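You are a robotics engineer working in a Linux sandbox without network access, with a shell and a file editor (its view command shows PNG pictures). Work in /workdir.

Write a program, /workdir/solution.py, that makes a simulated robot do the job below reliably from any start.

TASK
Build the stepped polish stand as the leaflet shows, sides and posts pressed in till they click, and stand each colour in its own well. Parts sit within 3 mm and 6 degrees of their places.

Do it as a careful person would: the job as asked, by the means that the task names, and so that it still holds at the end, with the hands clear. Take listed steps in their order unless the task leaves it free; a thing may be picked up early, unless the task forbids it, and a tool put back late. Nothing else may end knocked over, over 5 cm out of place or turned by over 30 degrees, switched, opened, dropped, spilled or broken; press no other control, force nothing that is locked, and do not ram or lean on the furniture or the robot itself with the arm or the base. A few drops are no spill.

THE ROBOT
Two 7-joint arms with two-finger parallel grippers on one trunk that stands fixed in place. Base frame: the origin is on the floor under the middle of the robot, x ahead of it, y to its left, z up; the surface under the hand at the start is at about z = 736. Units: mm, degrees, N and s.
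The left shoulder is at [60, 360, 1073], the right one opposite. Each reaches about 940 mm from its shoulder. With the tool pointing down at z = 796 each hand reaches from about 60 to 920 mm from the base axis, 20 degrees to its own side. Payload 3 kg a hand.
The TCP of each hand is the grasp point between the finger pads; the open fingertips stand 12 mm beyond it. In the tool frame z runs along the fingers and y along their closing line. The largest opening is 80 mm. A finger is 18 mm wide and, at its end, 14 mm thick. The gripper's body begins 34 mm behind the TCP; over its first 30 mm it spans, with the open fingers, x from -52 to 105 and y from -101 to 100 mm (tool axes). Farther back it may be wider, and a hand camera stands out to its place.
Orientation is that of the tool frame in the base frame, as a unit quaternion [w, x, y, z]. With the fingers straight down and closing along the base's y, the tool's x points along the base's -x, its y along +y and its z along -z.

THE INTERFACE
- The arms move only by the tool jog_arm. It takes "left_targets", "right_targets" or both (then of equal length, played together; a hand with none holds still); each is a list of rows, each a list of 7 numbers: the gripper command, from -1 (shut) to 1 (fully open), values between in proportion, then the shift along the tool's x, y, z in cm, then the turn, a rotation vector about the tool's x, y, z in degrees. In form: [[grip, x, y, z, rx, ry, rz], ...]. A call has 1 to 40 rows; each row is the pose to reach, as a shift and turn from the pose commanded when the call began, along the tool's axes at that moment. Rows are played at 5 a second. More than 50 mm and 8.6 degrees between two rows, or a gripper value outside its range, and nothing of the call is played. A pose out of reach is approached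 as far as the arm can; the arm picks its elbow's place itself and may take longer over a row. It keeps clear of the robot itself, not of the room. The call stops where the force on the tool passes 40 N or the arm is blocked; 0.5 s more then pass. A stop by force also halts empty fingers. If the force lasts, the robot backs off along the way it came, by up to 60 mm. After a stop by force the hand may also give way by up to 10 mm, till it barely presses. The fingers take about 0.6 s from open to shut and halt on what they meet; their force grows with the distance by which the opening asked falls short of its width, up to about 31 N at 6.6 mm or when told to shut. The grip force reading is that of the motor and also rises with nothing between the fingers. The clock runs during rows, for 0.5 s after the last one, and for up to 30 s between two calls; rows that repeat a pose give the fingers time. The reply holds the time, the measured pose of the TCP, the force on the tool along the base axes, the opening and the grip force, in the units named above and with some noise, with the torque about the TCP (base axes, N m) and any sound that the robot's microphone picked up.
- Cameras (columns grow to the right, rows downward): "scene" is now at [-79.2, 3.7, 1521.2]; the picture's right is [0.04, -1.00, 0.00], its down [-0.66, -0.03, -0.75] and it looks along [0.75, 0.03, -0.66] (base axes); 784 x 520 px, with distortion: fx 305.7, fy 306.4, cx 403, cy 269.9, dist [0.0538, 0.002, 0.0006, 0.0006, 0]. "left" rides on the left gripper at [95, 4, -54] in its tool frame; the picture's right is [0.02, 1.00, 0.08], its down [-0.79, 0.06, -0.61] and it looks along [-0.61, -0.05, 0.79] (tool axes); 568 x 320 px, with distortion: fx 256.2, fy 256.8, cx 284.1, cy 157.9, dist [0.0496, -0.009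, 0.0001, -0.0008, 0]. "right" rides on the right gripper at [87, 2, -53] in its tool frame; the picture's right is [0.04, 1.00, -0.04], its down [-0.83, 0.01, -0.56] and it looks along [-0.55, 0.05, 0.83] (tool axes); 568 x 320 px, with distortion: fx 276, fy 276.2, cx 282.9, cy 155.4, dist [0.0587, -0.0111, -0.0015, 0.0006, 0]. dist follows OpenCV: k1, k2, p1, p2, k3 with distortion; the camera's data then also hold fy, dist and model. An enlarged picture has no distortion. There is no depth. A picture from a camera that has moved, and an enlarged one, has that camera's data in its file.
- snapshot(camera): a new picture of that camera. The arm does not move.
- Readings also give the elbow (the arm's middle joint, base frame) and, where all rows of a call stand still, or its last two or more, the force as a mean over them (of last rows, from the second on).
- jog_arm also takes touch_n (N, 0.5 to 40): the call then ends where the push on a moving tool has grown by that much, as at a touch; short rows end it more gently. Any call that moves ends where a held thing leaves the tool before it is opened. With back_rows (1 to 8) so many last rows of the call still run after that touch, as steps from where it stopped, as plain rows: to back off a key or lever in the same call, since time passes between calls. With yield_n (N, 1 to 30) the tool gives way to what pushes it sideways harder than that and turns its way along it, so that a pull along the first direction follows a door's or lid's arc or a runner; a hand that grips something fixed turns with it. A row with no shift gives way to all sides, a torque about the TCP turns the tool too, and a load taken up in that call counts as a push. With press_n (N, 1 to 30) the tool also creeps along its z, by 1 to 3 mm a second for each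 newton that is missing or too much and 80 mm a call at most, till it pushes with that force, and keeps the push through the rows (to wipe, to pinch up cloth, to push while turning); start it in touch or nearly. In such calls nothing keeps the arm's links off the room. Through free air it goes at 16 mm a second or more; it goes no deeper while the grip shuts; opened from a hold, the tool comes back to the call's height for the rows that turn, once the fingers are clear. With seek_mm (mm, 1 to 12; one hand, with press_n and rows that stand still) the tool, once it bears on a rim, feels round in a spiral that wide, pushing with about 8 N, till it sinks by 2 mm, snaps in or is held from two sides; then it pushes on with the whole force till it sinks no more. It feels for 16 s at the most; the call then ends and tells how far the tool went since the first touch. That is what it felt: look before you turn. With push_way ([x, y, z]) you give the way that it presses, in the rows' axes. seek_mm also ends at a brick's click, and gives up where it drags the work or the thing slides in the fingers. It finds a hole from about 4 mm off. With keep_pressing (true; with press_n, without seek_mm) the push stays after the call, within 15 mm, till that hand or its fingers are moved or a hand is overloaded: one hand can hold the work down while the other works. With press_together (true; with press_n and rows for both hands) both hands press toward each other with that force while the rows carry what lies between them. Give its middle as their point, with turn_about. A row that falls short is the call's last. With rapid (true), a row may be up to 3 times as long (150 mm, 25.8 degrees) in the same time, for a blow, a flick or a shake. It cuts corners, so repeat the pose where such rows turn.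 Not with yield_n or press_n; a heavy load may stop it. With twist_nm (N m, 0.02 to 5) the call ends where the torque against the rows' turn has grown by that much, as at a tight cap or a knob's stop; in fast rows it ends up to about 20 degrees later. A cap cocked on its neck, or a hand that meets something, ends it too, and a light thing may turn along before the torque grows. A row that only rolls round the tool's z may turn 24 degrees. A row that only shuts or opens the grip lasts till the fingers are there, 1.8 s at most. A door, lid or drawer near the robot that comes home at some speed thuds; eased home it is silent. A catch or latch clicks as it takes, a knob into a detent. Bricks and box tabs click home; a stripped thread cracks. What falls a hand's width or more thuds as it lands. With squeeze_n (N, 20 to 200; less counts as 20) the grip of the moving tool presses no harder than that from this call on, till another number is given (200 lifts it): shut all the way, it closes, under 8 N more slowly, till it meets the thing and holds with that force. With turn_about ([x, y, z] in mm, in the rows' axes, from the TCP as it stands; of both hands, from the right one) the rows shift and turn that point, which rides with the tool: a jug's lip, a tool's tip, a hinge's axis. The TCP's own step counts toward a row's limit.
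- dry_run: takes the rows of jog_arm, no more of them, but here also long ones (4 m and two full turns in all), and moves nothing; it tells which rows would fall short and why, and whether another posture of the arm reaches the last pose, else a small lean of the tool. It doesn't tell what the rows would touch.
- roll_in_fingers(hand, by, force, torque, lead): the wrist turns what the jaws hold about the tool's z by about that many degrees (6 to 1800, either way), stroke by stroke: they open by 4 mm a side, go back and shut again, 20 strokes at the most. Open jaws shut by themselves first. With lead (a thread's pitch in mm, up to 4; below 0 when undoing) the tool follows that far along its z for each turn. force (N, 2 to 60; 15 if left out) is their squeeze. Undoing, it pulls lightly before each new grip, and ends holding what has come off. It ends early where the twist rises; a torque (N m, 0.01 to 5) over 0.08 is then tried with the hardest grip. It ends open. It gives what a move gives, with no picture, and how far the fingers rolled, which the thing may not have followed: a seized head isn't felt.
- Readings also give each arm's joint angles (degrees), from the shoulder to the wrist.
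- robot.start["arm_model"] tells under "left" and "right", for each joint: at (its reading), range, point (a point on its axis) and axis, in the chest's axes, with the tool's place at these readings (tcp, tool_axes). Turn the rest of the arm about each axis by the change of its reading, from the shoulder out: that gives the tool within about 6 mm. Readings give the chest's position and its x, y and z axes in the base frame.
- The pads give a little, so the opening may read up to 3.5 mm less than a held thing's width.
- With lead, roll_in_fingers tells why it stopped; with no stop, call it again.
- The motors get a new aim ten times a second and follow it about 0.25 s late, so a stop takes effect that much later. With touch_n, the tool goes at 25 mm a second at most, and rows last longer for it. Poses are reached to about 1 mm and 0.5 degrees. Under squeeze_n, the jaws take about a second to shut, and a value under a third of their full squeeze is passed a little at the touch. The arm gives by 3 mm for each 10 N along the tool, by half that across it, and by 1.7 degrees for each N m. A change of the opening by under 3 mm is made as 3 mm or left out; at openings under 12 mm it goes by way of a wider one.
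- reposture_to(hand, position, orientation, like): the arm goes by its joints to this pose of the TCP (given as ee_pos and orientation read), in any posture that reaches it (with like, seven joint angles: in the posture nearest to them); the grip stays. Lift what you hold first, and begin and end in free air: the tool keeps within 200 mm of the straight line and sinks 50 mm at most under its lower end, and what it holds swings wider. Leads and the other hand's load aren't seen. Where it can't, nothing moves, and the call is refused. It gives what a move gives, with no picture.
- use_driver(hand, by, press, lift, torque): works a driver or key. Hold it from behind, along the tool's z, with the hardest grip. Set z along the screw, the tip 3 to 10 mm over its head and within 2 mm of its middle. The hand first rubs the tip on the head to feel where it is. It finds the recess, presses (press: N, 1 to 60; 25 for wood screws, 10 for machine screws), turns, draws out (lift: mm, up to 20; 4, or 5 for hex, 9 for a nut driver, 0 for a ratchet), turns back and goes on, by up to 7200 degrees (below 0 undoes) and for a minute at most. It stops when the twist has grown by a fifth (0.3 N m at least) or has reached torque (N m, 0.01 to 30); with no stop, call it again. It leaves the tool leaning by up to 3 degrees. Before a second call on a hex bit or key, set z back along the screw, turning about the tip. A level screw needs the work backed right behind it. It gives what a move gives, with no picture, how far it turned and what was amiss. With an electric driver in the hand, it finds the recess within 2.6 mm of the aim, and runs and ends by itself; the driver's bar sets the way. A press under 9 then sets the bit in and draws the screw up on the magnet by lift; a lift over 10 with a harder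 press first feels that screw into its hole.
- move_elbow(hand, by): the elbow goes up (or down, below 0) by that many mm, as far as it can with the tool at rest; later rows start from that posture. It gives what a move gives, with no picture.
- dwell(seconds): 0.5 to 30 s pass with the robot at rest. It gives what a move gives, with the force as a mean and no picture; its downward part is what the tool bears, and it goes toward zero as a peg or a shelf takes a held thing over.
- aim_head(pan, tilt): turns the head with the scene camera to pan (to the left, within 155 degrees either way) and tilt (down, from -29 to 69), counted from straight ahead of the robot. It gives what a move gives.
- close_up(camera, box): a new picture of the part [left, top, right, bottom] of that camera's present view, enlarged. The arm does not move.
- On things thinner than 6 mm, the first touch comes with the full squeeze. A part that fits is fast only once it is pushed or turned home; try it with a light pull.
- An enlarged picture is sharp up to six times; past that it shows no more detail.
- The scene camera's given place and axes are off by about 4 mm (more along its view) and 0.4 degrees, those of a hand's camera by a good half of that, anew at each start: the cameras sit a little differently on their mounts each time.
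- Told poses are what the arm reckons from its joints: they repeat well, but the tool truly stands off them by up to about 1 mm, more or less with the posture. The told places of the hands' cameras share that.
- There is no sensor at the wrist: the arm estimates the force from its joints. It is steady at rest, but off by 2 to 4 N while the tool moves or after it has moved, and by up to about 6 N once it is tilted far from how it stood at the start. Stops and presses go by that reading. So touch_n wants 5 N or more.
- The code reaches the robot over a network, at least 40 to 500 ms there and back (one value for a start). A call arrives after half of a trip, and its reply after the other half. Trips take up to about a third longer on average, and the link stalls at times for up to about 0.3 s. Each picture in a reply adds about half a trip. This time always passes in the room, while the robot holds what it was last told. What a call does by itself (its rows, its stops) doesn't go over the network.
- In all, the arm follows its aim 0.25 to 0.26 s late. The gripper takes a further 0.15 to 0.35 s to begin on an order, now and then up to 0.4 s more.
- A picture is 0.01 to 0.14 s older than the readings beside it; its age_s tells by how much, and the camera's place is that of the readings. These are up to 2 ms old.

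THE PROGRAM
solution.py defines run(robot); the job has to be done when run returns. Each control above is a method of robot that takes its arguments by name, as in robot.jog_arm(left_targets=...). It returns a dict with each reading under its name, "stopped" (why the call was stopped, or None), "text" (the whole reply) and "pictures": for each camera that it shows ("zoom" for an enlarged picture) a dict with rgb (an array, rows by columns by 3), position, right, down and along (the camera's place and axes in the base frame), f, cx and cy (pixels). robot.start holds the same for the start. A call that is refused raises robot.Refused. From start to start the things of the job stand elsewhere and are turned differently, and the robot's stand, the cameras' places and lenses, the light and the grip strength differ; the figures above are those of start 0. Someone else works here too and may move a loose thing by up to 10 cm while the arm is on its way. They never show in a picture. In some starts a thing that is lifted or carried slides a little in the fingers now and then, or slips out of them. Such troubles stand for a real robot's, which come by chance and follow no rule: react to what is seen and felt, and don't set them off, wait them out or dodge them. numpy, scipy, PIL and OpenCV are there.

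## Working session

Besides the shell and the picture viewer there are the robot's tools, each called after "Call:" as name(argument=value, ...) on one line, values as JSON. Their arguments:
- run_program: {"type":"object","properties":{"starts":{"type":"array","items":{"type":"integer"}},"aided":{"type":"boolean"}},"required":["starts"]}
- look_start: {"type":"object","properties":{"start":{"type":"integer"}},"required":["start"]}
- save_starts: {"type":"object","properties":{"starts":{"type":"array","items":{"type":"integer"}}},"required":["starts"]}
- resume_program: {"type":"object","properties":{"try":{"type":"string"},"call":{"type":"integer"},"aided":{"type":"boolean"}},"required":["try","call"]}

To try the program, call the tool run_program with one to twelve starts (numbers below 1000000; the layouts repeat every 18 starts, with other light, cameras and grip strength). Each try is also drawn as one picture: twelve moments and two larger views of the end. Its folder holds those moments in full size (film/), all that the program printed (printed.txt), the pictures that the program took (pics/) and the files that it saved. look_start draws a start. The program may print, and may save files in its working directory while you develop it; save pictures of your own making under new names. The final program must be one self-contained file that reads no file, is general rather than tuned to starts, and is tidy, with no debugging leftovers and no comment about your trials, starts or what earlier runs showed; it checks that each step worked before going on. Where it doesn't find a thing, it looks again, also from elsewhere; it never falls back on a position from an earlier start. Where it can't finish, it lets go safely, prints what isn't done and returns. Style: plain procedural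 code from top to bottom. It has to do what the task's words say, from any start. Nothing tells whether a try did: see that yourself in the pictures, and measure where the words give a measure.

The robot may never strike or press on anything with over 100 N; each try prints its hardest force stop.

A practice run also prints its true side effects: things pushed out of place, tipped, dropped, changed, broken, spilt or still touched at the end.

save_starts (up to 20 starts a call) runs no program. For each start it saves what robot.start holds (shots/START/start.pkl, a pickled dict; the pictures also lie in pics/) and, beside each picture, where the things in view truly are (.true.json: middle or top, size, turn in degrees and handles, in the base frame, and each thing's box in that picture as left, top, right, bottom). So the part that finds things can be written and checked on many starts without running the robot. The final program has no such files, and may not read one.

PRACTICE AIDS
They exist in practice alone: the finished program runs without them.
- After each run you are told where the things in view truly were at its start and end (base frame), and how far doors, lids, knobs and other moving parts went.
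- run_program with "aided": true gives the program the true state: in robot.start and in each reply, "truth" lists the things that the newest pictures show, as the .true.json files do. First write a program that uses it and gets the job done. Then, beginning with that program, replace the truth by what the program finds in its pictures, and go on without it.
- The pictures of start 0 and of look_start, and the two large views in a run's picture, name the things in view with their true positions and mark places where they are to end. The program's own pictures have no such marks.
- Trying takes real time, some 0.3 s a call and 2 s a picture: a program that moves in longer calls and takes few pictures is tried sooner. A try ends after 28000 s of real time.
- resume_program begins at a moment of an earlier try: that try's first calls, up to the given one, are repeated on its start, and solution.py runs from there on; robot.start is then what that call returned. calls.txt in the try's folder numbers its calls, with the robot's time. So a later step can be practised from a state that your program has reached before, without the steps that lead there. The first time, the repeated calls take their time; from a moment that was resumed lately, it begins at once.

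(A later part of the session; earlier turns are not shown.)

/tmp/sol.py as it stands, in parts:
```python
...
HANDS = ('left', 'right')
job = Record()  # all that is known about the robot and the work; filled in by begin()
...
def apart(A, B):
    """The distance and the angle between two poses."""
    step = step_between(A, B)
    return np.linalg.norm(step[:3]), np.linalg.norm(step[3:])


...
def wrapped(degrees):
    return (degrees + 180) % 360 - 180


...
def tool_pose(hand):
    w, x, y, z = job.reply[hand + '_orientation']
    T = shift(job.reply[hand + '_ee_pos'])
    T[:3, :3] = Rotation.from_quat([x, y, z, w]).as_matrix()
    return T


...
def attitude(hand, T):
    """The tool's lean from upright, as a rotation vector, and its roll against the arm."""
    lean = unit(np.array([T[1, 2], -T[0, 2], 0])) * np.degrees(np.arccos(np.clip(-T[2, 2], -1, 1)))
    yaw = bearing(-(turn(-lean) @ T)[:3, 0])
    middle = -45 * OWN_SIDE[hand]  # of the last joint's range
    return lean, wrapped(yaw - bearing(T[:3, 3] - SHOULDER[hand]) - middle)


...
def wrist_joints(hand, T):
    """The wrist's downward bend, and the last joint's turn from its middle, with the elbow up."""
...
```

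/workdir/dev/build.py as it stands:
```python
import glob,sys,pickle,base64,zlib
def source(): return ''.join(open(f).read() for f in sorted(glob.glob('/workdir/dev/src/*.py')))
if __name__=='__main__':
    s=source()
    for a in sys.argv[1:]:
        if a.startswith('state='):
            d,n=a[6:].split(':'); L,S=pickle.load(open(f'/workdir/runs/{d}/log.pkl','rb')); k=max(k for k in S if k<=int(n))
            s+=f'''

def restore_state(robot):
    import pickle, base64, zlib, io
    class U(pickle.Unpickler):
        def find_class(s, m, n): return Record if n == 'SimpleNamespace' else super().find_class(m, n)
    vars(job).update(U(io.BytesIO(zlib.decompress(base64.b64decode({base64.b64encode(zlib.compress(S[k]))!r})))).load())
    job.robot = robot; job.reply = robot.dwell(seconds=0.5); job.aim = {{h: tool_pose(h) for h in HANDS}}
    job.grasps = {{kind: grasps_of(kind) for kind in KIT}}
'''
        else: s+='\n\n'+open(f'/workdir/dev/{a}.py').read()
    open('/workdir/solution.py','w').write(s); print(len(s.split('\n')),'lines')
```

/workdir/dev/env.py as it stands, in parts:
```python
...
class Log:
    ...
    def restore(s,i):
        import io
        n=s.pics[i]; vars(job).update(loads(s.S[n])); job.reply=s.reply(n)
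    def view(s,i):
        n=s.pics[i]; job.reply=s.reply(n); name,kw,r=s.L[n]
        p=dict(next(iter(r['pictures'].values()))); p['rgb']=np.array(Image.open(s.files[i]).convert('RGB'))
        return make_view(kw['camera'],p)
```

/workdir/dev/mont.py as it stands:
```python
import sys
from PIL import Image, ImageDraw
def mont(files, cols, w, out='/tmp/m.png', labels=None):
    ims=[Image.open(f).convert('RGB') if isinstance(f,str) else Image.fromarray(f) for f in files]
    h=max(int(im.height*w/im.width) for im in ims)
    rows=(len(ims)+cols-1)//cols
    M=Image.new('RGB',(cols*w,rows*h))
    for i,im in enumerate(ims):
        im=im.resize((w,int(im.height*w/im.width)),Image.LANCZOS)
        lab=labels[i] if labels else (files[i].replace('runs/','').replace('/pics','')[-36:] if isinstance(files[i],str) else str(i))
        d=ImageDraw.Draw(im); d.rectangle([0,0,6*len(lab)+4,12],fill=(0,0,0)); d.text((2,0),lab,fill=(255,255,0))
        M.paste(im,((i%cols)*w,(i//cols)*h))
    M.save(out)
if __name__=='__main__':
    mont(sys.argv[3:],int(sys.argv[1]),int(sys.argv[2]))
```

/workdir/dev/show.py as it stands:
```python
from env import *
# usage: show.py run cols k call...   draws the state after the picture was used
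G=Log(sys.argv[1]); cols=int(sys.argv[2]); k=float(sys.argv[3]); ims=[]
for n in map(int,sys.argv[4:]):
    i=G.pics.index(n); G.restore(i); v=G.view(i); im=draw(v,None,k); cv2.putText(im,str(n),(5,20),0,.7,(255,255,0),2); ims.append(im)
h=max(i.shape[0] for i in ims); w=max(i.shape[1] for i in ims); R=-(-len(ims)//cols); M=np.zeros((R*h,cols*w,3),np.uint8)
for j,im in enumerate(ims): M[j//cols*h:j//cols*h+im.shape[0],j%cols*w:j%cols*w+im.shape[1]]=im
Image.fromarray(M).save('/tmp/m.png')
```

View /tmp/m.png

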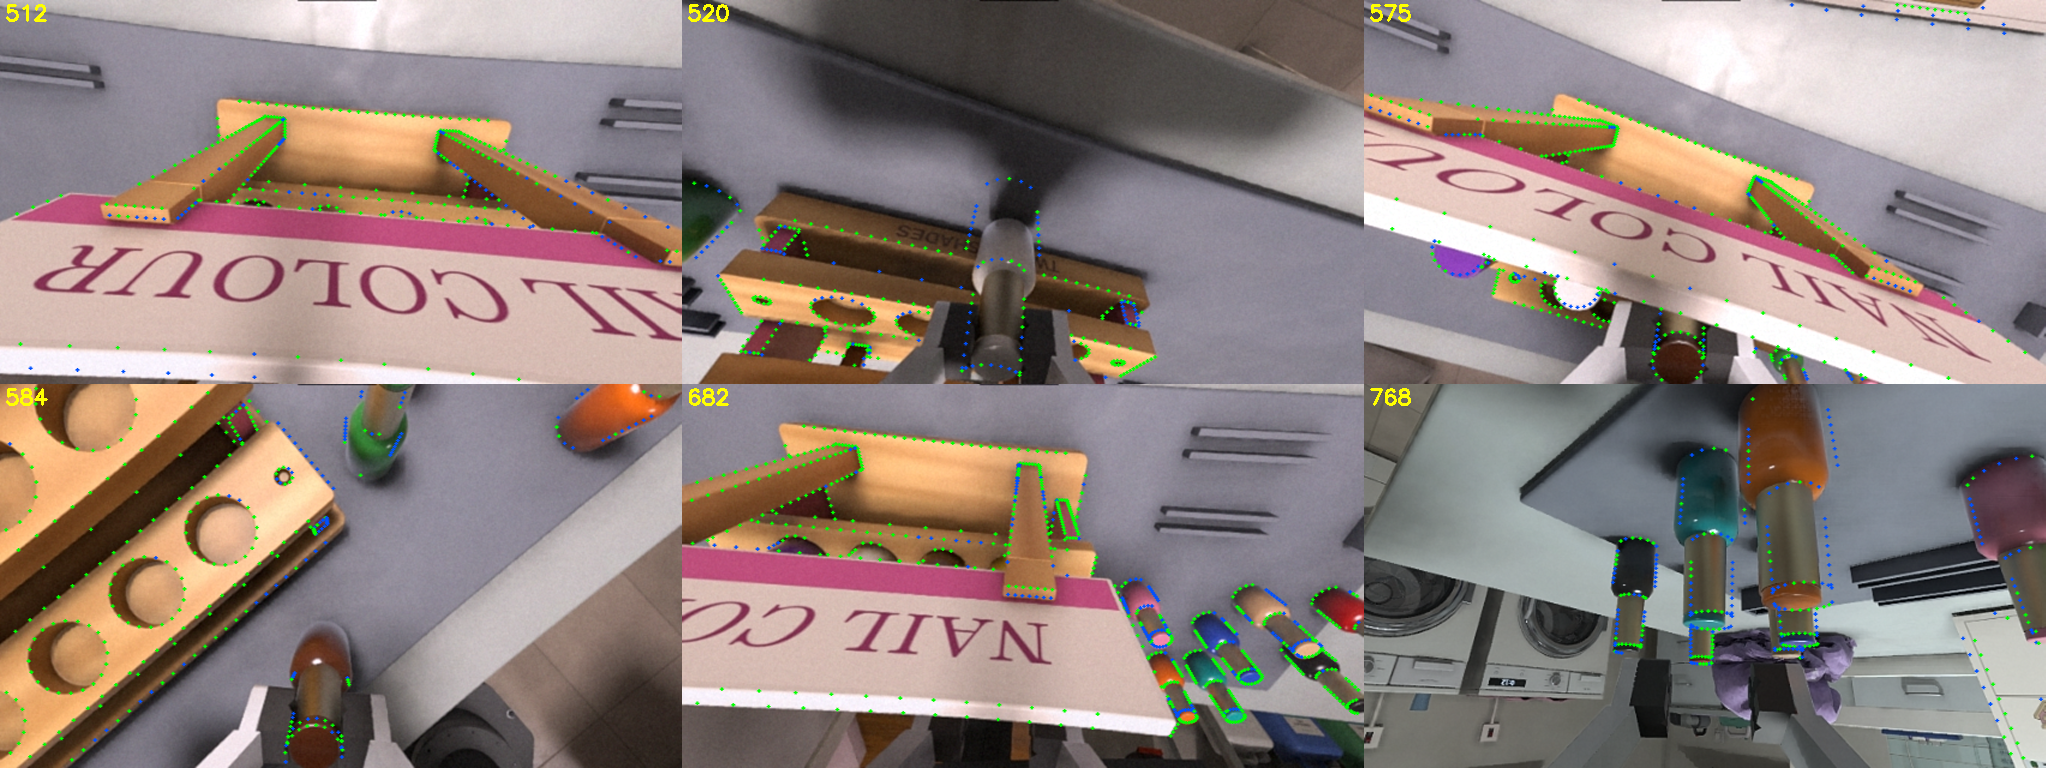

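```bash
cd /workdir/dev && grep -v -e steer ../runs/020_start2/printed.txt | awk -F'[][ ]' '($2>=330 && $2<=345) || ($2>=580 && $2<=625) || ($2>=752)' | cut -c1-190 | head -90; python3 - <<'E'
from env import *
G=Log('020_start2'); print([n for n in G.pics if n>575])
print(G.L[339][2]['text'][:600])
E
```

```text
[332 528s] PLAN bottle 1 of the top ledge right cost 1.83 at [ 0.    0.   66.05] tilt -30.0 w 15.74
[334 534s] pick look 0.81 [ 0.73 -0.3  -0.36  0.    0.    0.43]
[337 540s] gap 15.7 15.74 slack [-0.45 -0.   -0.11 -0.    0.03  0.  ] [3.9, 0.6, 1.3]
[339 548s] SETBACK the right arm fell short
[342 557s] REPOSTURE [-3.2, -9.3, -4.1, 130.5, -0.7, 58.9, 0.6]
[345 557s] stand from head 0.83 [-0.6  -0.7   0.    0.    0.    0.12]
[580 929s] stand 0.79 [ 0.26  0.24 -0.22  0.    0.    0.07]
[580 929s] after 0.81 [ 0.21 -0.23  0.28  0.09 -0.01  0.  ]
[581 929s] PLAN bottle 4 of the bottom ledge right cost 1.11 at [ 0.    0.   66.05] tilt -20.0 w 15.74
[583 934s] pick look 0.75 [ 0.11 -0.25 -0.14  0.    0.    0.23]
[589 943s] gap 15.8 15.74 slack [ 0.32  0.    0.42  0.   -0.06 -0.  ] [0.5, 0.3, 2.5]
[592 949s] in hand 0.55 [0.61 0.67 0.57 0.53] slip [ 2.21  0.21  0.07 -0.06  6.83  0.02] foot [-9.84  0.28 -0.38]
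[592 949s] SETBACK the bottle has slipped in the fingers
[597 956s] stand from head 0.82 [ 0.24 -0.21  0.    0.    0.   -0.11]
[598 956s] PLAN bottle 4 of the bottom ledge right cost 1.36 at [ 1.78 -0.21 66.61] tilt -26.89 w 15.74
[600 962s] in hand 0.67 [0.61 0.71 0.62 0.58] slip [ 0.16  0.    0.29 -0.03 -0.11  0.01] foot [ 0.12  0.03 -0.33]
[600 962s] stand 0.77 [ 0.83  0.38 -0.24  0.    0.    0.12]
[600 962s] ledge 0.92 [-0.01  0.06  0.    0.    0.    0.  ]
[606 971s] lower 5.5 lag 2.2 [1.3, -1.5, 6.3] []
[606 971s] probe 0 [-0.41 -0.28  8.17 -0.26 -0.31 -0.06]
[607 972s] lower -5.5 lag -2.5 [2.4, -0.4, -0.4] []
[610 976s] lower 5.5 lag 2.3 [1.2, -2.0, 4.2] []
[610 976s] probe 1 [-0.22  1.08  8.47 -0.04 -0.35 -0.01]
[611 977s] lower -5.5 lag -2.2 [2.9, 0.6, -0.3] []
[616 983s] lower 5.5 lag 2.4 [0.7, -1.5, 5.2] []
[616 983s] probe 2 [ 0.11 -1.29  8.37 -0.26 -0.31 -0.06]
[617 984s] lower -5.5 lag -2.3 [2.4, -0.7, -2.6] []
[622 990s] lower 5.5 lag 3.3 [2.4, 1.2, 3.9] []
[622 990s] probe 3 [ 1.61  0.44  8.47 -0.26 -0.31 -0.06]
[623 992s] lower -5.5 lag -2.5 [3.3, 1.1, -1.4] []
[754 1160s] lower 5.5 lag 2.6 [-0.1, -2.2, 6.2] []
[754 1160s] probe 29 [ 5.06  0.76  8.27 -0.05 -0.37  0.  ]
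[755 1161s] lower -5.5 lag -3.1 [2.0, -1.0, 0.2] []
[755 1161s] SETBACK the bottle does not go in
[761 1168s] stand from head 0.81 [ 0.59 -0.23  0.    0.    0.   -0.08]
[762 1168s] PLAN stage bottle right cost 1.56 at [ 1.79 -0.21 66.94] tilt -26.78 w 15.74
[764 1179s] in hand 0.69 [0.73 0.74 0.69 0.65] slip [-0.11  0.4  -0.24 -0.06 -0.01  0.03] foot [-0.    0.47  0.26]
[767 1184s] lower 2.8 lag 0.3 [1.2, -0.6, 2.2] []
[771 1194s] PLAN bottle 4 of the bottom ledge left cost 1.3 at [ 0.    0.   66.05] tilt 20.0 w 15.74
[773 1200s]    weak bottle [609.46  94.68 751.89] 65 0.18
[773 1200s] SETBACK a bottle is no longer where it was
[778 1209s] stand from head 0.81 [ 0.04  0.03  0.    0.    0.   -0.  ]
[781 1209s] PLAN bottle 4 of the bottom ledge right cost 1.58 at [ 0.    0.   66.05] tilt -10.0 w 15.74
[783 1219s]    weak bottle [609.46  94.68 751.89] 64 0.36
[783 1219s] SETBACK a bottle is no longer where it was
[788 1226s] stand from head 0.8 [ 0.   -0.03  0.    0.    0.   -0.  ]
[791 1226s] PLAN bottle 4 of the bottom ledge left cost 1.7 at [ 0.    0.   66.05] tilt -10.0 w 15.74
[793 1235s]    weak bottle [609.46  94.68 751.89] 67 0.37
[793 1235s] SETBACK a bottle is no longer where it was
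[798 1241s] stand from head 0.81 [-0.    0.02  0.    0.    0.    0.  ]
[801 1241s] PLAN bottle 4 of the bottom ledge left cost 1.84 at [ 0.    0.   66.05] tilt -20.0 w 15.74
[803 1250s] pick look 0.47 [-0.08 -1.31 -0.08  0.    0.   -0.13]
[803 1250s] SETBACK the bottle does not stand as expected
[808 1256s] stand from head 0.81 [ 0.01 -0.02  0.    0.    0.   -0.  ]
[811 1256s] PLAN bottle 4 of the bottom ledge left cost 2.31 at [ 0.    0.   66.05] tilt 30.0 w 15.74
[813 1267s]    weak bottle [609.45  93.37 751.81] 67 0.25
[813 1267s] SETBACK a bottle is no longer where it was
[818 1276s] stand from head 0.8 [-0.01  0.03  0.    0.    0.   -0.  ]
[823 1276s] PLAN bottle 4 of the bottom ledge right cost 2.57 at [ 0.    0.   66.05] tilt -30.0 w 15.74
[825 1286s] pick look 0.61 [1.49 1.17 1.21 0.   0.   0.04]
[831 1295s] gap 15.6 15.74 slack [-0.31 -0.    0.25 -0.   -0.27 -0.  ] [2.4, -1.6, 0.4]
[834 1300s] in hand 0.33 [0.79 0.78 0.59 0.55] slip [-3.34  0.07  3.73 -0.02  1.04  0.01] foot [ 3.57  0.09 -1.52]
[834 1300s] stand 0.76 [ 1.3   0.51 -0.12  0.    0.    0.1 ]
[834 1300s] ledge 0.9 [ 0.06 -0.02  0.    0.    0.    0.12]
[840 1308s] lower 5.5 lag 3.4 [1.7, -1.8, 6.5] []
[840 1308s] probe 0 [ 0.3   0.84  9.1  -0.07 -0.41 -0.  ]
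[841 1309s] lower -5.5 lag -3.3 [2.5, 1.4, -0.8] []
[846 1315s] lower 5.5 lag 3.2 [0.3, 0.5, 6.8] []
[846 1315s] probe 1 [-0.06  1.26  9.01  0.03 -0.45  0.03]
[847 1317s] lower -5.5 lag -3.3 [2.2, -0.1, 1.5] []
[852 1323s] lower 5.5 lag 0.5 [2.6, -0.6, 0.3] []
[852 1323s] probe 2 [-0.62 -0.41  6.29 -0.14 -0.22  0.04]
[852 1323s] IN bottle 2
[853 1324s] lower 5.98 lag -0.12 [2.8, -0.1, 0.0] []
[856 1328s] stand 0.73 [ 1.31  0.38  0.04  0.    0.   -0.01]
[856 1328s] after 0.71 [ 0.39 -0.06  0.31 -0.13 -0.11 -0.01]
[580, 583, 592, 595, 596, 597, 600, 759, 760, 761, 764, 773, 776, 777, 778, 783, 786, 787, 788, 793, 796, 797, 798, 803, 806, 807, 808, 813, 816, 817, 818, 825, 834, 856, 858, 859, 860]
time_s: 548.2
left_ee_pos: [538.4, 467.3, 1062.5]
left_orientation: [0.001, -0.111, 0.994, 0.001]
left_force: [-1.2, 0.1, -0.3]
left_moment: [0.07, -0.41, -0.03]
left_finger_gap: 51.5
left_finger_force: 0.1
left_joint angles: [18.6, -10.7, -30.1, 130.4, -6.3, 58.9, 4.9]
left_elbow: [83.9, 395.0, 1397.0]
right_ee_pos: [698.0, 64.2, 930.9]
right_orientation: [0.243, -0.071, 0.967, 0.007]
right_force: [1.2, -0.6, -1.2]
right_moment: [0.14, 0.25, 0.02]
right_finger_gap: 15.7
right_finger_force: 31.0
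right_joint angles: [163.4, -87.5, -89.0, 88.9, -113.6, 80.1, 65.9]
right_elbow: [386.2, -371.0, 10
```

```bash
cd /workdir/dev && python3 show.py 020_start2 3 1.2 583 592 600 773 825 834;  python3 - <<'E'
from env import *
G=Log('020_start2')
for n in range(318,345):
    name,kw,r=G.L[n]
    print(n,name,[ (k,len(v)) for k,v in kw.items() if k.endswith('targets')], r.get('right_ee_pos'), r.get('right_joint angles'), r.get('right_elbow'), [l for l in r['text'].split('\n') if 'reach' in l or 'short' in l])
E
```

```text
318 jog_arm [('left_targets', 1)] [545.4, -422.3, 1063.5] [102.5, 23.7, -114.9, 129.4, 24.0, 63.3, -18.4] [111.9, -251.0, 1375.9] []
319 jog_arm [('left_targets', 1)] [545.3, -422.3, 1063.6] [102.5, 23.7, -114.9, 129.4, 24.0, 63.3, -18.4] [111.9, -251.0, 1375.9] []
320 jog_arm [('left_targets', 1)] [545.4, -422.3, 1063.5] [102.5, 23.7, -114.9, 129.4, 24.0, 63.3, -18.4] [111.9, -251.0, 1375.9] []
321 jog_arm [('left_targets', 1)] [545.3, -422.3, 1063.6] [102.5, 23.7, -114.9, 129.4, 24.0, 63.3, -18.4] [111.9, -251.0, 1375.9] []
322 jog_arm [('left_targets', 6)] [545.3, -422.3, 1063.6] [102.5, 23.7, -114.9, 129.4, 24.0, 63.3, -18.4] [111.9, -251.0, 1375.9] []
323 jog_arm [('left_targets', 4)] [545.3, -422.3, 1063.6] [102.5, 23.7, -114.9, 129.4, 24.0, 63.3, -18.4] [111.9, -251.0, 1375.9] []
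324 jog_arm [('left_targets', 1)] [545.3, -422.3, 1063.6] [102.5, 23.7, -114.9, 129.4, 24.0, 63.3, -18.4] [111.9, -251.0, 1375.9] []
325 jog_arm [('left_targets', 7)] [545.4, -422.3, 1063.5] [102.5, 23.7, -114.9, 129.4, 24.0, 63.3, -18.4] [111.9, -251.0, 1375.9] []
326 snapshot [] None None None []
327 dry_run [('left_targets', 19)] None None None ['left hand would fall short: row 7, 8, 9, 10, 11, 12, 13, 14, 15, 16, 17, 18, 19 (row 7: joint 7 at its end (1 is at the shoulder); short by 11.0 mm and 85.0 degrees; another posture of the arm reaches the last pose)']
328 dry_run [('left_targets', 20)] None None None ['left hand would fall short: row 7, 8, 9, 10, 11, 12, 13, 14, 15, 16, 17, 18, 19, 20 (row 7: joint 7 at its end (1 is at the shoulder); short by 11.0 mm and 101.0 degrees; another posture of the arm reaches the last pose)']
329 jog_arm [('left_targets', 17)] [545.5, -422.2, 1063.5] [102.5, 23.7, -114.9, 129.4, 24.1, 63.4, -18.4] [111.9, -251.0, 1375.9] []
330 dry_run [('right_targets', 15)] None None None ['right hand would fall short: row 12, 13, 14, 15 (row 12: joint 7 at its end (1 is at the shoulder); short by 10.0 mm and 62.0 degrees; another posture of the arm reaches the last pose)']
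331 dry_run [('right_targets', 13)] None None None ['right hand would fall short: row 10, 11, 12, 13 (row 10: joint 7 at its end (1 is at the shoulder); short by 15.0 mm and 51.0 degrees; another posture of the arm reaches the last pose)']
332 dry_run [('right_targets', 15)] None None None ['every row is in reach']
333 jog_arm [('right_targets', 21)] [711.1, -190.5, 852.3] [146.3, -72.4, -114.5, 78.0, -35.8, 77.1, -105.1] [361.0, -469.9, 1136.1] []
334 snapshot [] None None None []
335 jog_arm [('right_targets', 1)] [712.4, -190.9, 852.4] [146.6, -72.5, -114.5, 77.3, -35.8, 77.7, -105.6] [362.2, -468.9, 1135.0] []
336 jog_arm [('right_targets', 9)] [699.2, -176.9, 817.9] [147.0, -73.6, -116.8, 80.6, -36.4, 72.9, -104.9] [362.8, -469.0, 1126.0] []
337 jog_arm [('right_targets', 1)] [699.2, -176.9, 817.9] [147.0, -73.6, -116.8, 80.7, -36.4, 72.9, -104.9] [362.8, -469.0, 1126.0] []
338 jog_arm [('right_targets', 6)] [699.0, -176.6, 844.1] [146.1, -71.8, -115.1, 81.3, -35.6, 74.6, -104.1] [360.1, -471.1, 1138.9] []
339 jog_arm [('right_targets', 29)] [698.0, 64.2, 930.9] [163.4, -87.5, -89.0, 88.9, -113.6, 80.1, 65.9] [386.2, -371.0, 1088.0] ['right hand out of reach, approached as far as the arm can: row 24 (row 24: joint 1 at its end (1 is at the shoulder); short by 11.0 mm and 6.0 degrees)']
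340 jog_arm [('right_targets', 5)] [648.2, 31.5, 999.0] [154.2, -79.0, -85.5, 102.5, -105.0, 83.2, 70.0] [373.9, -421.1, 1139.9] []
341 jog_arm [('right_targets', 5)] [564.8, -22.8, 1063.7] [141.1, -76.1, -74.5, 120.3, -97.5, 90.3, 74.6] [343.8, -488.1, 1170.0] []
342 reposture_to [] [545.5, -423.2, 1062.7] [-3.2, -9.3, -4.1, 130.5, -0.7, 58.9, 0.6] [89.9, -368.1, 1398.1] []
343 close_up [] None None None []
344 close_up [] None None None []
```

View /tmp/m.png

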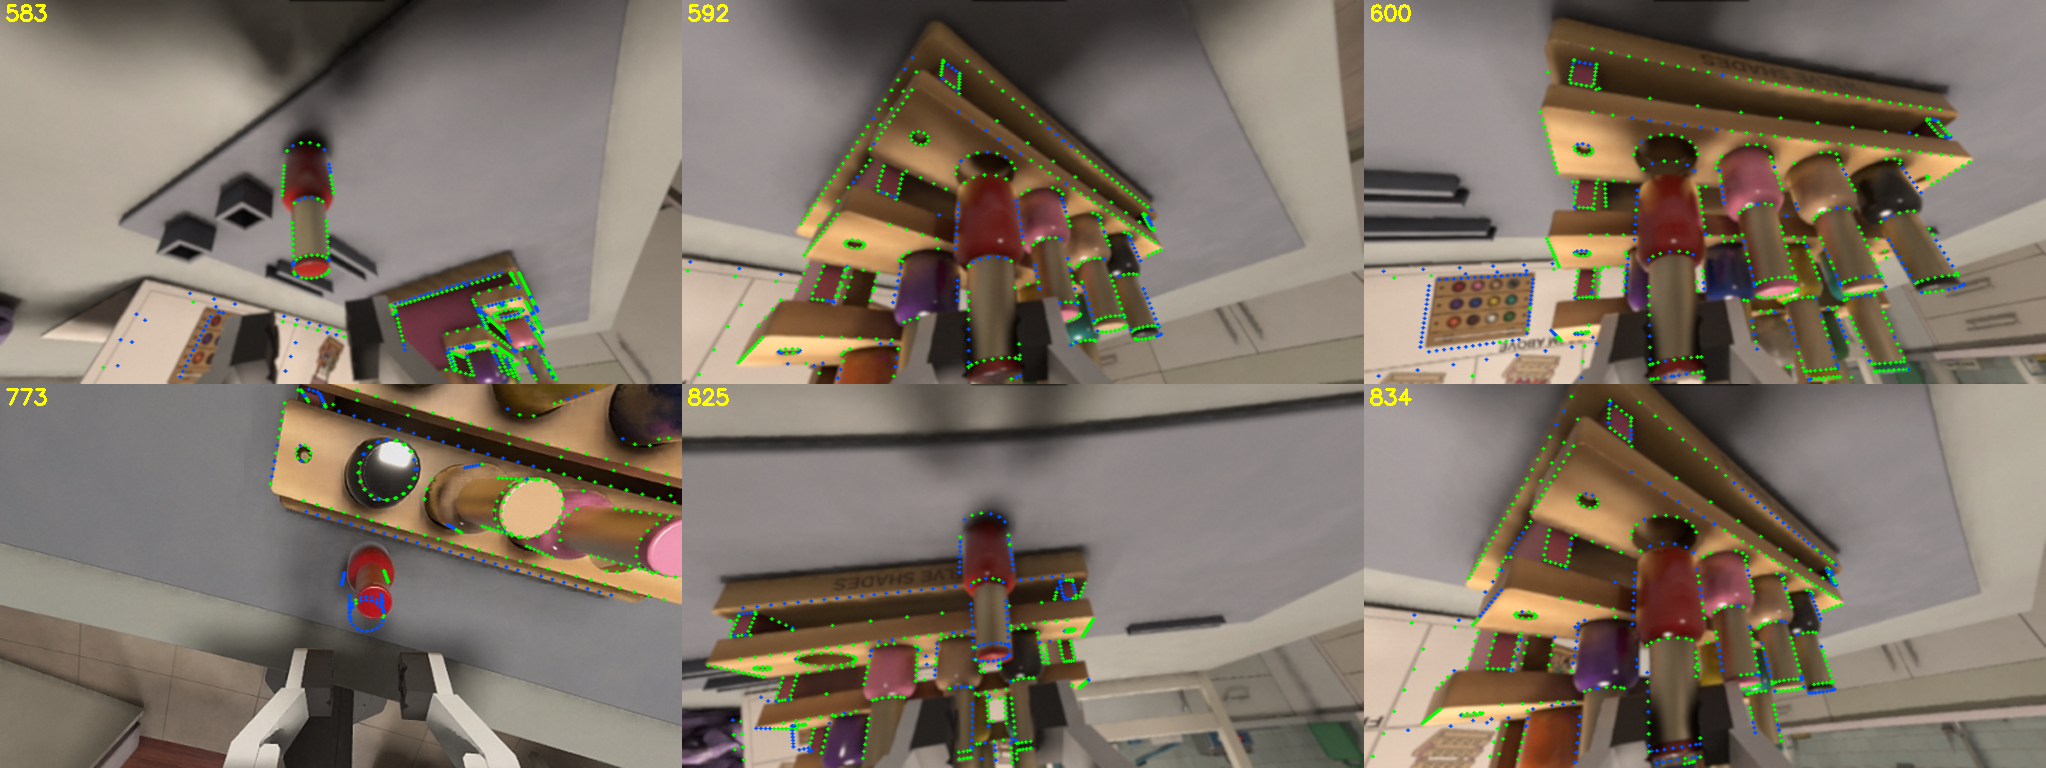

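```bash
cd /workdir/dev
python3 - <<'E'
from env import *
G=Log('020_start7')
for n in range(1,75):
    name,kw,r=G.L[n]
    if name=='dry_run' or (name=='jog_arm' and len(list(kw.values())[0])>9):
      print(n,name,[ (k[0],len(v)) for k,v in kw.items() if k.endswith('targets')], r.get('left_joint angles') or '', r.get('right_joint angles') or '', [l[25:200] for l in r['text'].split('\n') if 'reach' in l or 'short' in l])
E
grep -v -e steer ../runs/020_start1/printed.txt | awk -F'[][ ]' '($2<=80) || ($2>=249 && $2<=300)' | grep -v lower | cut -c1-170 | head -50
```

```text
1 jog_arm [('l', 11)] [-7.2, -9.5, -10.9, 130.5, -2.3, 58.9, 1.8] [17.0, 7.3, 5.4, 117.0, -0.8, 55.7, 22.7] []
6 jog_arm [('l', 27)] [3.7, 22.0, 8.7, 107.8, -3.9, 32.4, -161.3] [5.0, -9.2, -6.1, 130.2, -1.2, 59.1, 0.8] []
8 jog_arm [('l', 33)] [11.4, -14.3, 16.0, 154.4, 0.5, 21.7, 41.6] [5.0, -9.2, -6.1, 130.2, -1.2, 59.1, 0.8] []
10 jog_arm [('l', 13)] [-4.7, -9.5, -13.5, 130.3, -2.6, 59.0, 2.1] [5.0, -9.2, -6.1, 130.2, -1.2, 59.0, 0.8] []
11 jog_arm [('r', 29)] [-4.7, -9.6, -13.4, 130.4, -2.7, 58.9, 2.2] [25.6, 53.3, 20.3, 57.4, -18.6, 54.0, -155.2] []
13 jog_arm [('r', 31)] [-4.7, -9.5, -13.4, 130.4, -2.7, 58.9, 2.2] [54.4, 16.9, -9.8, 115.6, 1.6, 30.0, 34.9] []
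15 jog_arm [('r', 17)] [-4.7, -9.5, -13.4, 130.4, -2.7, 58.9, 2.2] [30.2, -10.8, -30.5, 130.4, -6.4, 59.0, 4.7] []
19 jog_arm [('l', 13)] [3.4, -17.0, -30.3, 150.7, -5.5, 27.0, -90.4] [30.2, -10.9, -30.5, 130.4, -6.4, 59.0, 4.8] []
21 jog_arm [('l', 13)] [-5.7, -9.5, -12.4, 130.3, -2.4, 59.0, 2.0] [30.2, -10.9, -30.5, 130.5, -6.4, 58.9, 4.8] []
22 jog_arm [('r', 16)] [-5.7, -9.5, -12.5, 130.4, -2.4, 59.0, 1.9] [32.7, 11.5, -22.5, 120.0, 13.8, 32.2, -94.9] []
24 jog_arm [('r', 16)] [-5.7, -9.4, -12.5, 130.3, -2.4, 59.0, 1.9] [32.1, -10.8, -32.3, 130.2, -6.7, 59.2, 5.2] []
26 dry_run [('r', 18)]   ['rt: row 15, 16, 17, 18 (row 15: joint 7 at its end (1 is at the shoulder); short by 3.0 mm and 56.0 degrees; another posture of the arm reaches the last pose)']
27 dry_run [('r', 19)]   ['rt: row 16, 17, 18, 19 (row 16: joint 7 at its end (1 is at the shoulder); short by 3.0 mm and 49.0 degrees; another posture of the arm reaches the last pose)']
28 dry_run [('r', 19)]   ['rt: row 16, 17, 18, 19 (row 16: joint 7 at its end (1 is at the shoulder); short by 3.0 mm and 53.0 degrees; another posture of the arm reaches the last pose)']
29 dry_run [('r', 17)]   ['rt: row 14, 15, 16, 17 (row 14: joint 7 at its end (1 is at the shoulder); short by 4.0 mm and 62.0 degrees; another posture of the arm reaches the last pose)']
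30 dry_run [('r', 19)]   ['rt: row 16, 17, 18, 19 (row 16: joint 7 at its end (1 is at the shoulder); short by 3.0 mm and 53.0 degrees; another posture of the arm reaches the last pose)']
31 dry_run [('r', 18)]   ['rt: row 15, 16, 17, 18 (row 15: joint 7 at its end (1 is at the shoulder); short by 4.0 mm and 52.0 degrees; another posture of the arm reaches the last pose)']
32 dry_run [('l', 13)]   ['t: row 5, 6, 7, 8, 9, 10, 11, 12, 13 (row 5: joint 7 at its end (1 is at the shoulder); short by 24.0 mm and 66.0 degrees; another posture of the arm reaches the last pose)']
33 dry_run [('l', 13)]   ['t: row 5, 6, 7, 8, 9 (row 5: joint 7 at its end (1 is at the shoulder); short by 24.0 mm and 66.0 degrees; another posture of the arm reaches the last pose)']
34 dry_run [('l', 14)]   ['t: row 5, 6, 7, 8, 9 (row 5: joint 7 at its end (1 is at the shoulder); short by 24.0 mm and 66.0 degrees; another posture of the arm reaches the last pose)']
35 dry_run [('l', 15)]   ['t: row 5, 6, 7, 8, 9 (row 5: joint 7 at its end (1 is at the shoulder); short by 24.0 mm and 66.0 degrees; another posture of the arm reaches the last pose)']
36 dry_run [('l', 13)]   ['t: row 5, 6, 7, 8, 9, 10, 11, 12, 13 (row 5: joint 7 at its end (1 is at the shoulder); short by 24.0 mm and 66.0 degrees; another posture of the arm reaches the last pose)']
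37 dry_run [('r', 13)]   ['rt: row 5, 6, 7, 8, 9, 10, 11, 12, 13 (row 5: joint 7 at its end (1 is at the shoulder); short by 13.0 mm and 45.0 degrees; another posture of the arm reaches the last pose)']
38 dry_run [('r', 13)]   ['rt: row 5, 6, 7, 8, 9, 10, 11, 12, 13 (row 5: joint 7 at its end (1 is at the shoulder); short by 13.0 mm and 45.0 degrees; another posture of the arm reaches the last pose)']
39 dry_run [('r', 13)]   ['rt: row 5, 6, 7, 8, 9, 10, 11, 12, 13 (row 5: joint 7 at its end (1 is at the shoulder); short by 12.0 mm and 41.0 degrees; another posture of the arm reaches the last pose)']
40 dry_run [('r', 13)]   ['rt: row 5, 6, 7, 8, 9, 10, 11, 12, 13 (row 5: joint 7 at its end (1 is at the shoulder); short by 12.0 mm and 41.0 degrees; another posture of the arm reaches the last pose)']
41 dry_run [('l', 13)]   ['t: row 5, 6, 7, 8, 9 (row 5: joint 7 at its end (1 is at the shoulder); short by 23.0 mm and 64.0 degrees; another posture of the arm reaches the last pose)']
42 dry_run [('l', 14)]   ['t: row 5, 6, 7, 8, 9 (row 5: joint 7 at its end (1 is at the shoulder); short by 23.0 mm and 64.0 degrees; another posture of the arm reaches the last pose)']
43 dry_run [('l', 13)]   ['t: row 5, 6, 7, 8, 9, 10, 11, 12, 13 (row 5: joint 7 at its end (1 is at the shoulder); short by 25.0 mm and 68.0 degrees; another posture of the arm reaches the last pose)']
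44 dry_run [('l', 13)]   ['t: row 5, 6, 7, 8, 9, 10, 11, 12, 13 (row 5: joint 7 at its end (1 is at the shoulder); short by 25.0 mm and 68.0 degrees; another posture of the arm reaches the last pose)']
45 dry_run [('l', 13)]   ['t: row 5, 6, 7, 8, 9, 10, 11, 12, 13 (row 5: joint 7 at its end (1 is at the shoulder); short by 25.0 mm and 68.0 degrees; another posture of the arm reaches the last pose)']
46 dry_run [('l', 13)]   ['t: row 5, 6, 7, 8, 9 (row 5: joint 7 at its end (1 is at the shoulder); short by 25.0 mm and 68.0 degrees; another posture of the arm reaches the last pose)']
47 dry_run [('l', 14)]   ['t: row 5, 6, 7, 8, 9 (row 5: joint 7 at its end (1 is at the shoulder); short by 25.0 mm and 68.0 degrees; another posture of the arm reaches the last pose)']
48 dry_run [('l', 15)]   ['t: row 5, 6, 7, 8, 9 (row 5: joint 7 at its end (1 is at the shoulder); short by 25.0 mm and 68.0 degrees; another posture of the arm reaches the last pose)']
49 dry_run [('l', 15)]   ['t: row 5, 6, 7, 8, 9 (row 5: joint 7 at its end (1 is at the shoulder); short by 23.0 mm and 64.0 degrees; another posture of the arm reaches the last pose)']
50 dry_run [('l', 10)]   ['']
51 jog_arm [('l', 21)] [26.7, 51.7, 1.9, 72.3, -10.2, 48.7, 45.3] [32.1, -10.9, -32.2, 130.2, -6.8, 59.3, 5.2] []
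57 jog_arm [('l', 16)] [14.7, 22.2, -1.3, 124.6, -9.4, 24.5, 34.2] [32.0, -10.9, -32.2, 130.2, -6.8, 59.3, 5.2] []
66 dry_run [('l', 13)]   ['t: row 11, 12, 13 (row 11: joint 7 at its end (1 is at the shoulder); short by 3.0 mm and 45.0 degrees; another posture of the arm reaches the last pose)']
67 dry_run [('l', 13)]   ['t: row 11, 12, 13 (row 11: joint 7 at its end (1 is at the shoulder); short by 3.0 mm and 42.0 degrees; another posture of the arm reaches the last pose)']
68 dry_run [('l', 13)]   ['t: row 11, 12, 13 (row 11: joint 7 at its end (1 is at the shoulder); short by 3.0 mm and 40.0 degrees; another posture of the arm reaches the last pose)']
69 dry_run [('l', 13)]   ['t: row 11, 12, 13 (row 11: joint 7 at its end (1 is at the shoulder); short by 3.0 mm and 45.0 degrees; another posture of the arm reaches the last pose)']
70 dry_run [('l', 13)]   ['t: row 11, 12, 13 (row 11: joint 7 at its end (1 is at the shoulder); short by 3.0 mm and 43.0 degrees; another posture of the arm reaches the last pose)']
71 dry_run [('l', 13)]   ['t: row 11, 12, 13 (row 11: joint 7 at its end (1 is at the shoulder); short by 3.0 mm and 40.0 degrees; another posture of the arm reaches the last pose)']
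72 dry_run [('l', 13)]   ['t: row 11, 12, 13 (row 11: joint 7 at its end (1 is at the shoulder); short by 3.0 mm and 35.0 degrees; another posture of the arm reaches the last pose)']
73 dry_run [('l', 13)]   ['t: row 11, 12, 13 (row 11: joint 7 at its end (1 is at the shoulder); short by 2.0 mm and 36.0 degrees; another posture of the arm reaches the last pose)']
74 dry_run [('l', 13)]   ['t: row 11, 12, 13 (row 11: joint 7 at its end (1 is at the shoulder); short by 3.0 mm and 45.0 degrees; another posture of the arm reaches the last pose)']
[14 45s] scale 96.82
[18 52s] stand from head 0.99 [-0.39  0.01  0.    0.    0.    0.01]
[23 67s] missing {}
[26 101s] PLAN stage sign right cost 11.12 at [  0.   -87.13  44.54] tilt 35.0 w 4.84
[28 109s] pick look 0.89 [ 0.74 -0.21  0.06  0.    0.    0.07]
[32 117s] gap 5.1 4.84 slack [-0.02  0.   -0.39  0.   -0.07  0.  ] [14.9, 4.1, -2.1]
[35 123s] in hand 0.89 [0.59 0.63 0.49 0.36] slip [-0.05  0.16  0.07 -0.01 -0.08  0.03] foot [ 0.2  -0.06 -0.21]
[68 135s] PLAN stage side right cost 1.44 at [45.5   0.   76.48] tilt -5.0 w 45.5
[70 163s] pick look 0.9 [ 0.04  1.19 -0.61  0.    0.    0.62]
[76 173s] gap 45.6 45.5 slack [ 0.2  -0.   -0.44 -0.   -0.04  0.  ] [0.9, -0.6, 0.9]
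[79 179s] in hand 0.97 [0.96 0.62 0.47 0.49] slip [-0.36  0.15 -0.9   0.02  0.01  0.1 ] foot [ 0.13 -0.18  0.94]
[249 428s] SETBACK the side does not go in
[255 438s] stand from head 0.99 [-3.05 -0.3   0.    0.    0.    0.18]
[255 438s]    weak ledge [650.82 158.61 752.9 ] 285 0.4
[255 438s]    weak ledge [721.13 119.24 752.9 ] 313 0.49
[257 446s] missing {}
[259 458s] PLAN stage side right cost 0.72 at [-0.3   0.06 45.6 ] tilt 4.89 w 8.71
[261 463s] in hand 0.93 [0.93 0.67 0.93 0.59] slip [ 0.06  0.35 -0.04 -0.08 -0.14  0.12] foot [-0.05 -0.41  0.05]
[269 476s] PLAN left side right cost 0.53 at [ 0.   0.  45.5] tilt 10.0 w 8.71
[271 480s] pick look 0.8 [ 0.45 -0.14  0.05  0.    0.   -0.11]
[277 490s] gap 8.7 8.71 slack [-0.17  0.   -0.9   0.   -0.12 -0.  ] [0.2, 0.1, 0.0]
[280 496s] in hand 0.94 [0.94 0.94 0.94 0.75] slip [ 0.58  0.32  0.02  0.03 -0.13  0.09] foot [ 0.47 -0.28  0.08]
[280 496s] stand 0.93 [-3.95  0.19 -0.22  0.    0.    0.4 ]
[284 503s] probe 0 [-0.47  0.08  8.2   0.18  0.1  -0.11]
[284 503s] IN side 0
[291 514s] stand 0.95 [-4.09  0.35 -0.23  0.    0.    0.35]
[291 514s] after 0.88 [-0.42 -0.22 -0.03  0.02  0.18 -0.11]
                                                                                                                                                                          
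```

```bash
cd /workdir/dev && cat > t16.py <<'E'
from env import *
rows=[]
for d in ('020_start1','020_start2','020_start7','019_start2','016_start0'):
    G=Log(d)
    if d=='020_start7':
        for h in HANDS:
            m=G.start['arm_model'][h]; print(h,m)
    last={}
    for n,(name,kw,r) in enumerate(G.L):
        if 'left_ee_pos' not in r: continue
        job.reply=r
        for h in HANDS:
            T=tool_pose(h)
            if h in last and apart(last[h],T)[0]<30: continue
            last[h]=T; q=r[h+'_joint angles']; rows.append((d,n,h,*wrist_joints(h,T),attitude(h,T)[1],*q))
for h in HANDS:
    A=np.array([r[3:] for r in rows if r[2]==h]); print(h,len(A))
    for s in (1,-1): print(s,np.percentile(wrapped(A[:,-1]-s*A[:,1]),[0,5,25,50,75,95,100]))
E
python3 t16.py
```

```text
left {'at': [9.48, -17.18, 7.34, 148.25, 2.86, 48.85, 14.62], 'range': [[-164.0, 164.0], [-99.0, 99.0], [-164.0, 164.0], [6.0, 174.0], [-164.0, 164.0], [-33.0, 179.0], [-209.0, 119.0]], 'point': [[60.0, 360.0, 0.0], [60.0, 360.0, 0.0], [-32.1, 375.4, 301.9], [43.3, 352.1, 326.1], [374.5, 261.5, 135.3], [374.5, 261.5, 135.3], [459.6, 239.4, 28.3]], 'axis': [[0.0, 0.0, -1.0], [0.1646, 0.9864, 0.0], [0.2913, -0.0486, -0.9554], [0.2837, 0.9582, 0.0378], [-0.7285, 0.1898, 0.6582], [0.2523, 0.9677, 0.0002], [0.0002, -0.0003, 1.0]], 'slides': [False, False, False, False, False, False, False], 'tcp': [459.6, 239.4, -71.7], 'tool_axes': [[-1.0, -0.0002, 0.0002], [-0.0002, 1.0, 0.0003], [-0.0002, 0.0003, -1.0]]}
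right {'at': [16.96, 7.33, 5.37, 116.99, -0.82, 55.74, 22.73], 'range': [[-164.0, 164.0], [-99.0, 99.0], [-164.0, 164.0], [6.0, 174.0], [-164.0, 164.0], [-33.0, 179.0], [-209.0, 119.0]], 'point': [[60.0, -360.0, 0.0], [60.0, -360.0, 0.0], [98.6, -348.2, 313.4], [174.2, -317.1, 302.9], [510.1, -177.5, 154.8], [510.1, -177.5, 154.8], [591.2, -143.5, 47.8]], 'axis': [[0.0, 0.0, 1.0], [-0.2917, 0.9565, 0.0], [0.122, 0.0372, 0.9918], [-0.3792, 0.9252, 0.0119], [0.762, 0.3196, -0.5633], [-0.3867, 0.9222, 0.0001], [-0.0004, -0.0001, -1.0]], 'slides': [False, False, False, False, False, False, False], 'tcp': [591.2, -143.5, -52.2], 'tool_axes': [[-1.0, -0.0004, 0.0004], [-0.0004, 1.0, -0.0001], [-0.0004, -0.0001, -1.0]]}
left 130
1 [-71.52 -64.18 -49.81 -44.58 -40.7  -29.41 -10.16]
-1 [-177.56 -172.25 -103.35   47.54   89.26  141.67  176.64]
right 315
1 [-179.5  -147.05  -39.27   66.82  116.65  159.66  178.67]
-1 [-129.65  -88.05  -59.95  -46.05  -35.41  -15.55  172.55]
```

```bash
cd /workdir/dev && python3 - <<'E'
from env import *
G=Log('020_start7')
for n in (32,66,26): print(np.array(list(G.L[n][1].values())[0])[:,1:].round(0)[:17].tolist(), G.L[n][2]['text'][:120])
import collections,re
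for d in ('020_start1','020_start2','020_start7','019_start2','016_start0'):
    G=Log(d); c=collections.Counter()
    for name,kw,r in G.L:
        if name=='dry_run':
            R=np.array(list(kw.values())[0])[:,4:]; flip=np.linalg.norm(np.diff(R,axis=0),axis=1).max()>180
            m=re.search(r'\(row \d+: ([^;(]*)',r['text']); c[(bool(flip),m and m.group(1))]+=1
    print(d,dict(c))
E
```

```text
[[-1.0, -11.0, 4.0, -1.0, -3.0, 41.0], [-2.0, -22.0, 8.0, -4.0, -5.0, 80.0], [-3.0, -33.0, 12.0, -8.0, -7.0, 117.0], [-4.0, -44.0, 16.0, -15.0, -6.0, 152.0], [-5.0, -55.0, 20.0, 23.0, 1.0, -171.0], [-6.0, -56.0, 24.0, 23.0, 1.0, -171.0], [-6.0, -56.0, 21.0, 23.0, 1.0, -171.0], [-6.0, -56.0, 14.0, 23.0, 1.0, -171.0], [-6.0, -46.0, 14.0, 23.0, 1.0, -171.0], [-5.0, -36.0, 14.0, 23.0, 1.0, -172.0], [-5.0, -36.0, 20.0, 23.0, 1.0, -172.0], [-5.0, -34.0, 22.0, 23.0, 1.0, -172.0], [-4.0, -34.0, 18.0, 23.0, 1.0, -172.0]] left hand would fall short: row 5, 6, 7, 8, 9, 10, 11, 12, 13 (row 5: joint 7 at its end (1 is at the shoulder); short b
[[-0.0, -0.0, -2.0, 0.0, 0.0, -0.0], [-1.0, -2.0, -2.0, -1.0, 4.0, 30.0], [-1.0, -4.0, -2.0, 0.0, 8.0, 60.0], [-1.0, -6.0, -2.0, 3.0, 12.0, 90.0], [-0.0, -6.0, 2.0, 3.0, 12.0, 90.0], [0.0, -4.0, 7.0, 3.0, 12.0, 90.0], [0.0, -4.0, 4.0, 3.0, 12.0, 90.0], [-1.0, -3.0, 5.0, 6.0, 9.0, 113.0], [-2.0, -1.0, 6.0, 7.0, 7.0, 135.0], [-3.0, 1.0, 6.0, 8.0, 4.0, 157.0], [-4.0, 3.0, 7.0, -7.0, -0.0, -180.0], [-4.0, 5.0, 9.0, -7.0, -0.0, -180.0], [-4.0, 5.0, 3.0, -7.0, -0.0, -180.0]] left hand would fall short: row 11, 12, 13 (row 11: joint 7 at its end (1 is at the shoulder); short by 3.0 mm and 45.0 
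[[6.0, 0.0, 0.0, 0.0, 0.0, -0.0], [-1.0, 8.0, 6.0, -4.0, 1.0, 16.0], [-8.0, 17.0, 11.0, -7.0, 4.0, 35.0], [-15.0, 25.0, 17.0, -9.0, 8.0, 55.0], [-21.0, 33.0, 22.0, -10.0, 13.0, 77.0], [-21.0, 34.0, 26.0, -10.0, 13.0, 77.0], [-21.0, 34.0, 24.0, -10.0, 13.0, 77.0], [-21.0, 34.0, 13.0, -10.0, 13.0, 77.0], [-20.0, 36.0, 13.0, -12.0, 5.0, 38.0], [-19.0, 38.0, 13.0, -11.0, -2.0, -0.0], [-19.0, 40.0, 13.0, -8.0, -8.0, -39.0], [-18.0, 42.0, 13.0, -2.0, -11.0, -77.0], [-17.0, 43.0, 13.0, 5.0, -13.0, -116.0], [-16.0, 45.0, 13.0, 15.0, -11.0, -154.0], [-15.0, 47.0, 13.0, -22.0, 3.0, 165.0], [-15.0, 47.0, 23.0, -22.0, 3.0, 165.0], [-16.0, 45.0, 26.0, -22.0, 3.0, 165.0]] right hand would fall short: row 15, 16, 17, 18 (row 15: joint 7 at its end (1 is at the shoulder); short by 3.0 mm and 
020_start1 {(False, None): 33, (True, 'joint 7 at its end '): 98, (True, 'joint 2, 7 at its end '): 1, (True, 'joint 3, 7 at its end '): 4, (True, 'joint 5, 6 at its end '): 2}
020_start2 {(True, 'joint 7 at its end '): 117, (False, None): 31, (True, 'joint 5, 6 at its end '): 1, (True, 'the arm is stretched'): 1}
020_start7 {(True, 'joint 7 at its end '): 653, (False, None): 2, (True, 'the arm is stretched'): 1}
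019_start2 {(True, 'joint 7 at its end '): 88, (False, None): 14, (True, 'the arm is stretched'): 1}
016_start0 {(True, 'joint 7 at its end '): 91, (False, None): 17}
```

```bash
cd /workdir/dev
python3 - <<'E'
from env import *
ims=[]
for d,ns in (('020_start1',(768,)),('020_start2',(592,)),('016_start0',()),('020_start1',())):
    G=Log(d)
    if not ns:
        ns=[]
        for i,n in enumerate(G.pics):
            G.restore(i)
            if getattr(job,'held',None) and not isinstance(job.held,dict) and job.held.part.kind=='bottle' and G.L[n][0]=='snapshot': ns.append(n)
        print(d,ns); ns=ns[-5::2]
    for n in ns:
        i=G.pics.index(n); G.restore(i); v=G.view(i)
        im=np.clip(255*(v.rgb/255)**.7,0,255).astype(np.uint8)
        y0=0 if n==768 else 100
        ims.append(cv2.resize(im[y0:y0+220,230:390] if n==768 else im[y0:y0+220,200:360],None,fx=3,fy=3,interpolation=cv2.INTER_CUBIC))
Image.fromarray(np.hstack(ims[:4])).save('/tmp/m.png')
E
```

```text
016_start0 [381, 386, 392, 397, 403, 423, 428, 434, 440, 446, 452, 458, 464, 470, 476, 497, 515, 538, 556]
020_start1 [489, 512, 520, 529, 537, 554, 575, 584, 594, 613, 672, 710, 785, 805, 827, 849, 869, 891, 911]
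```

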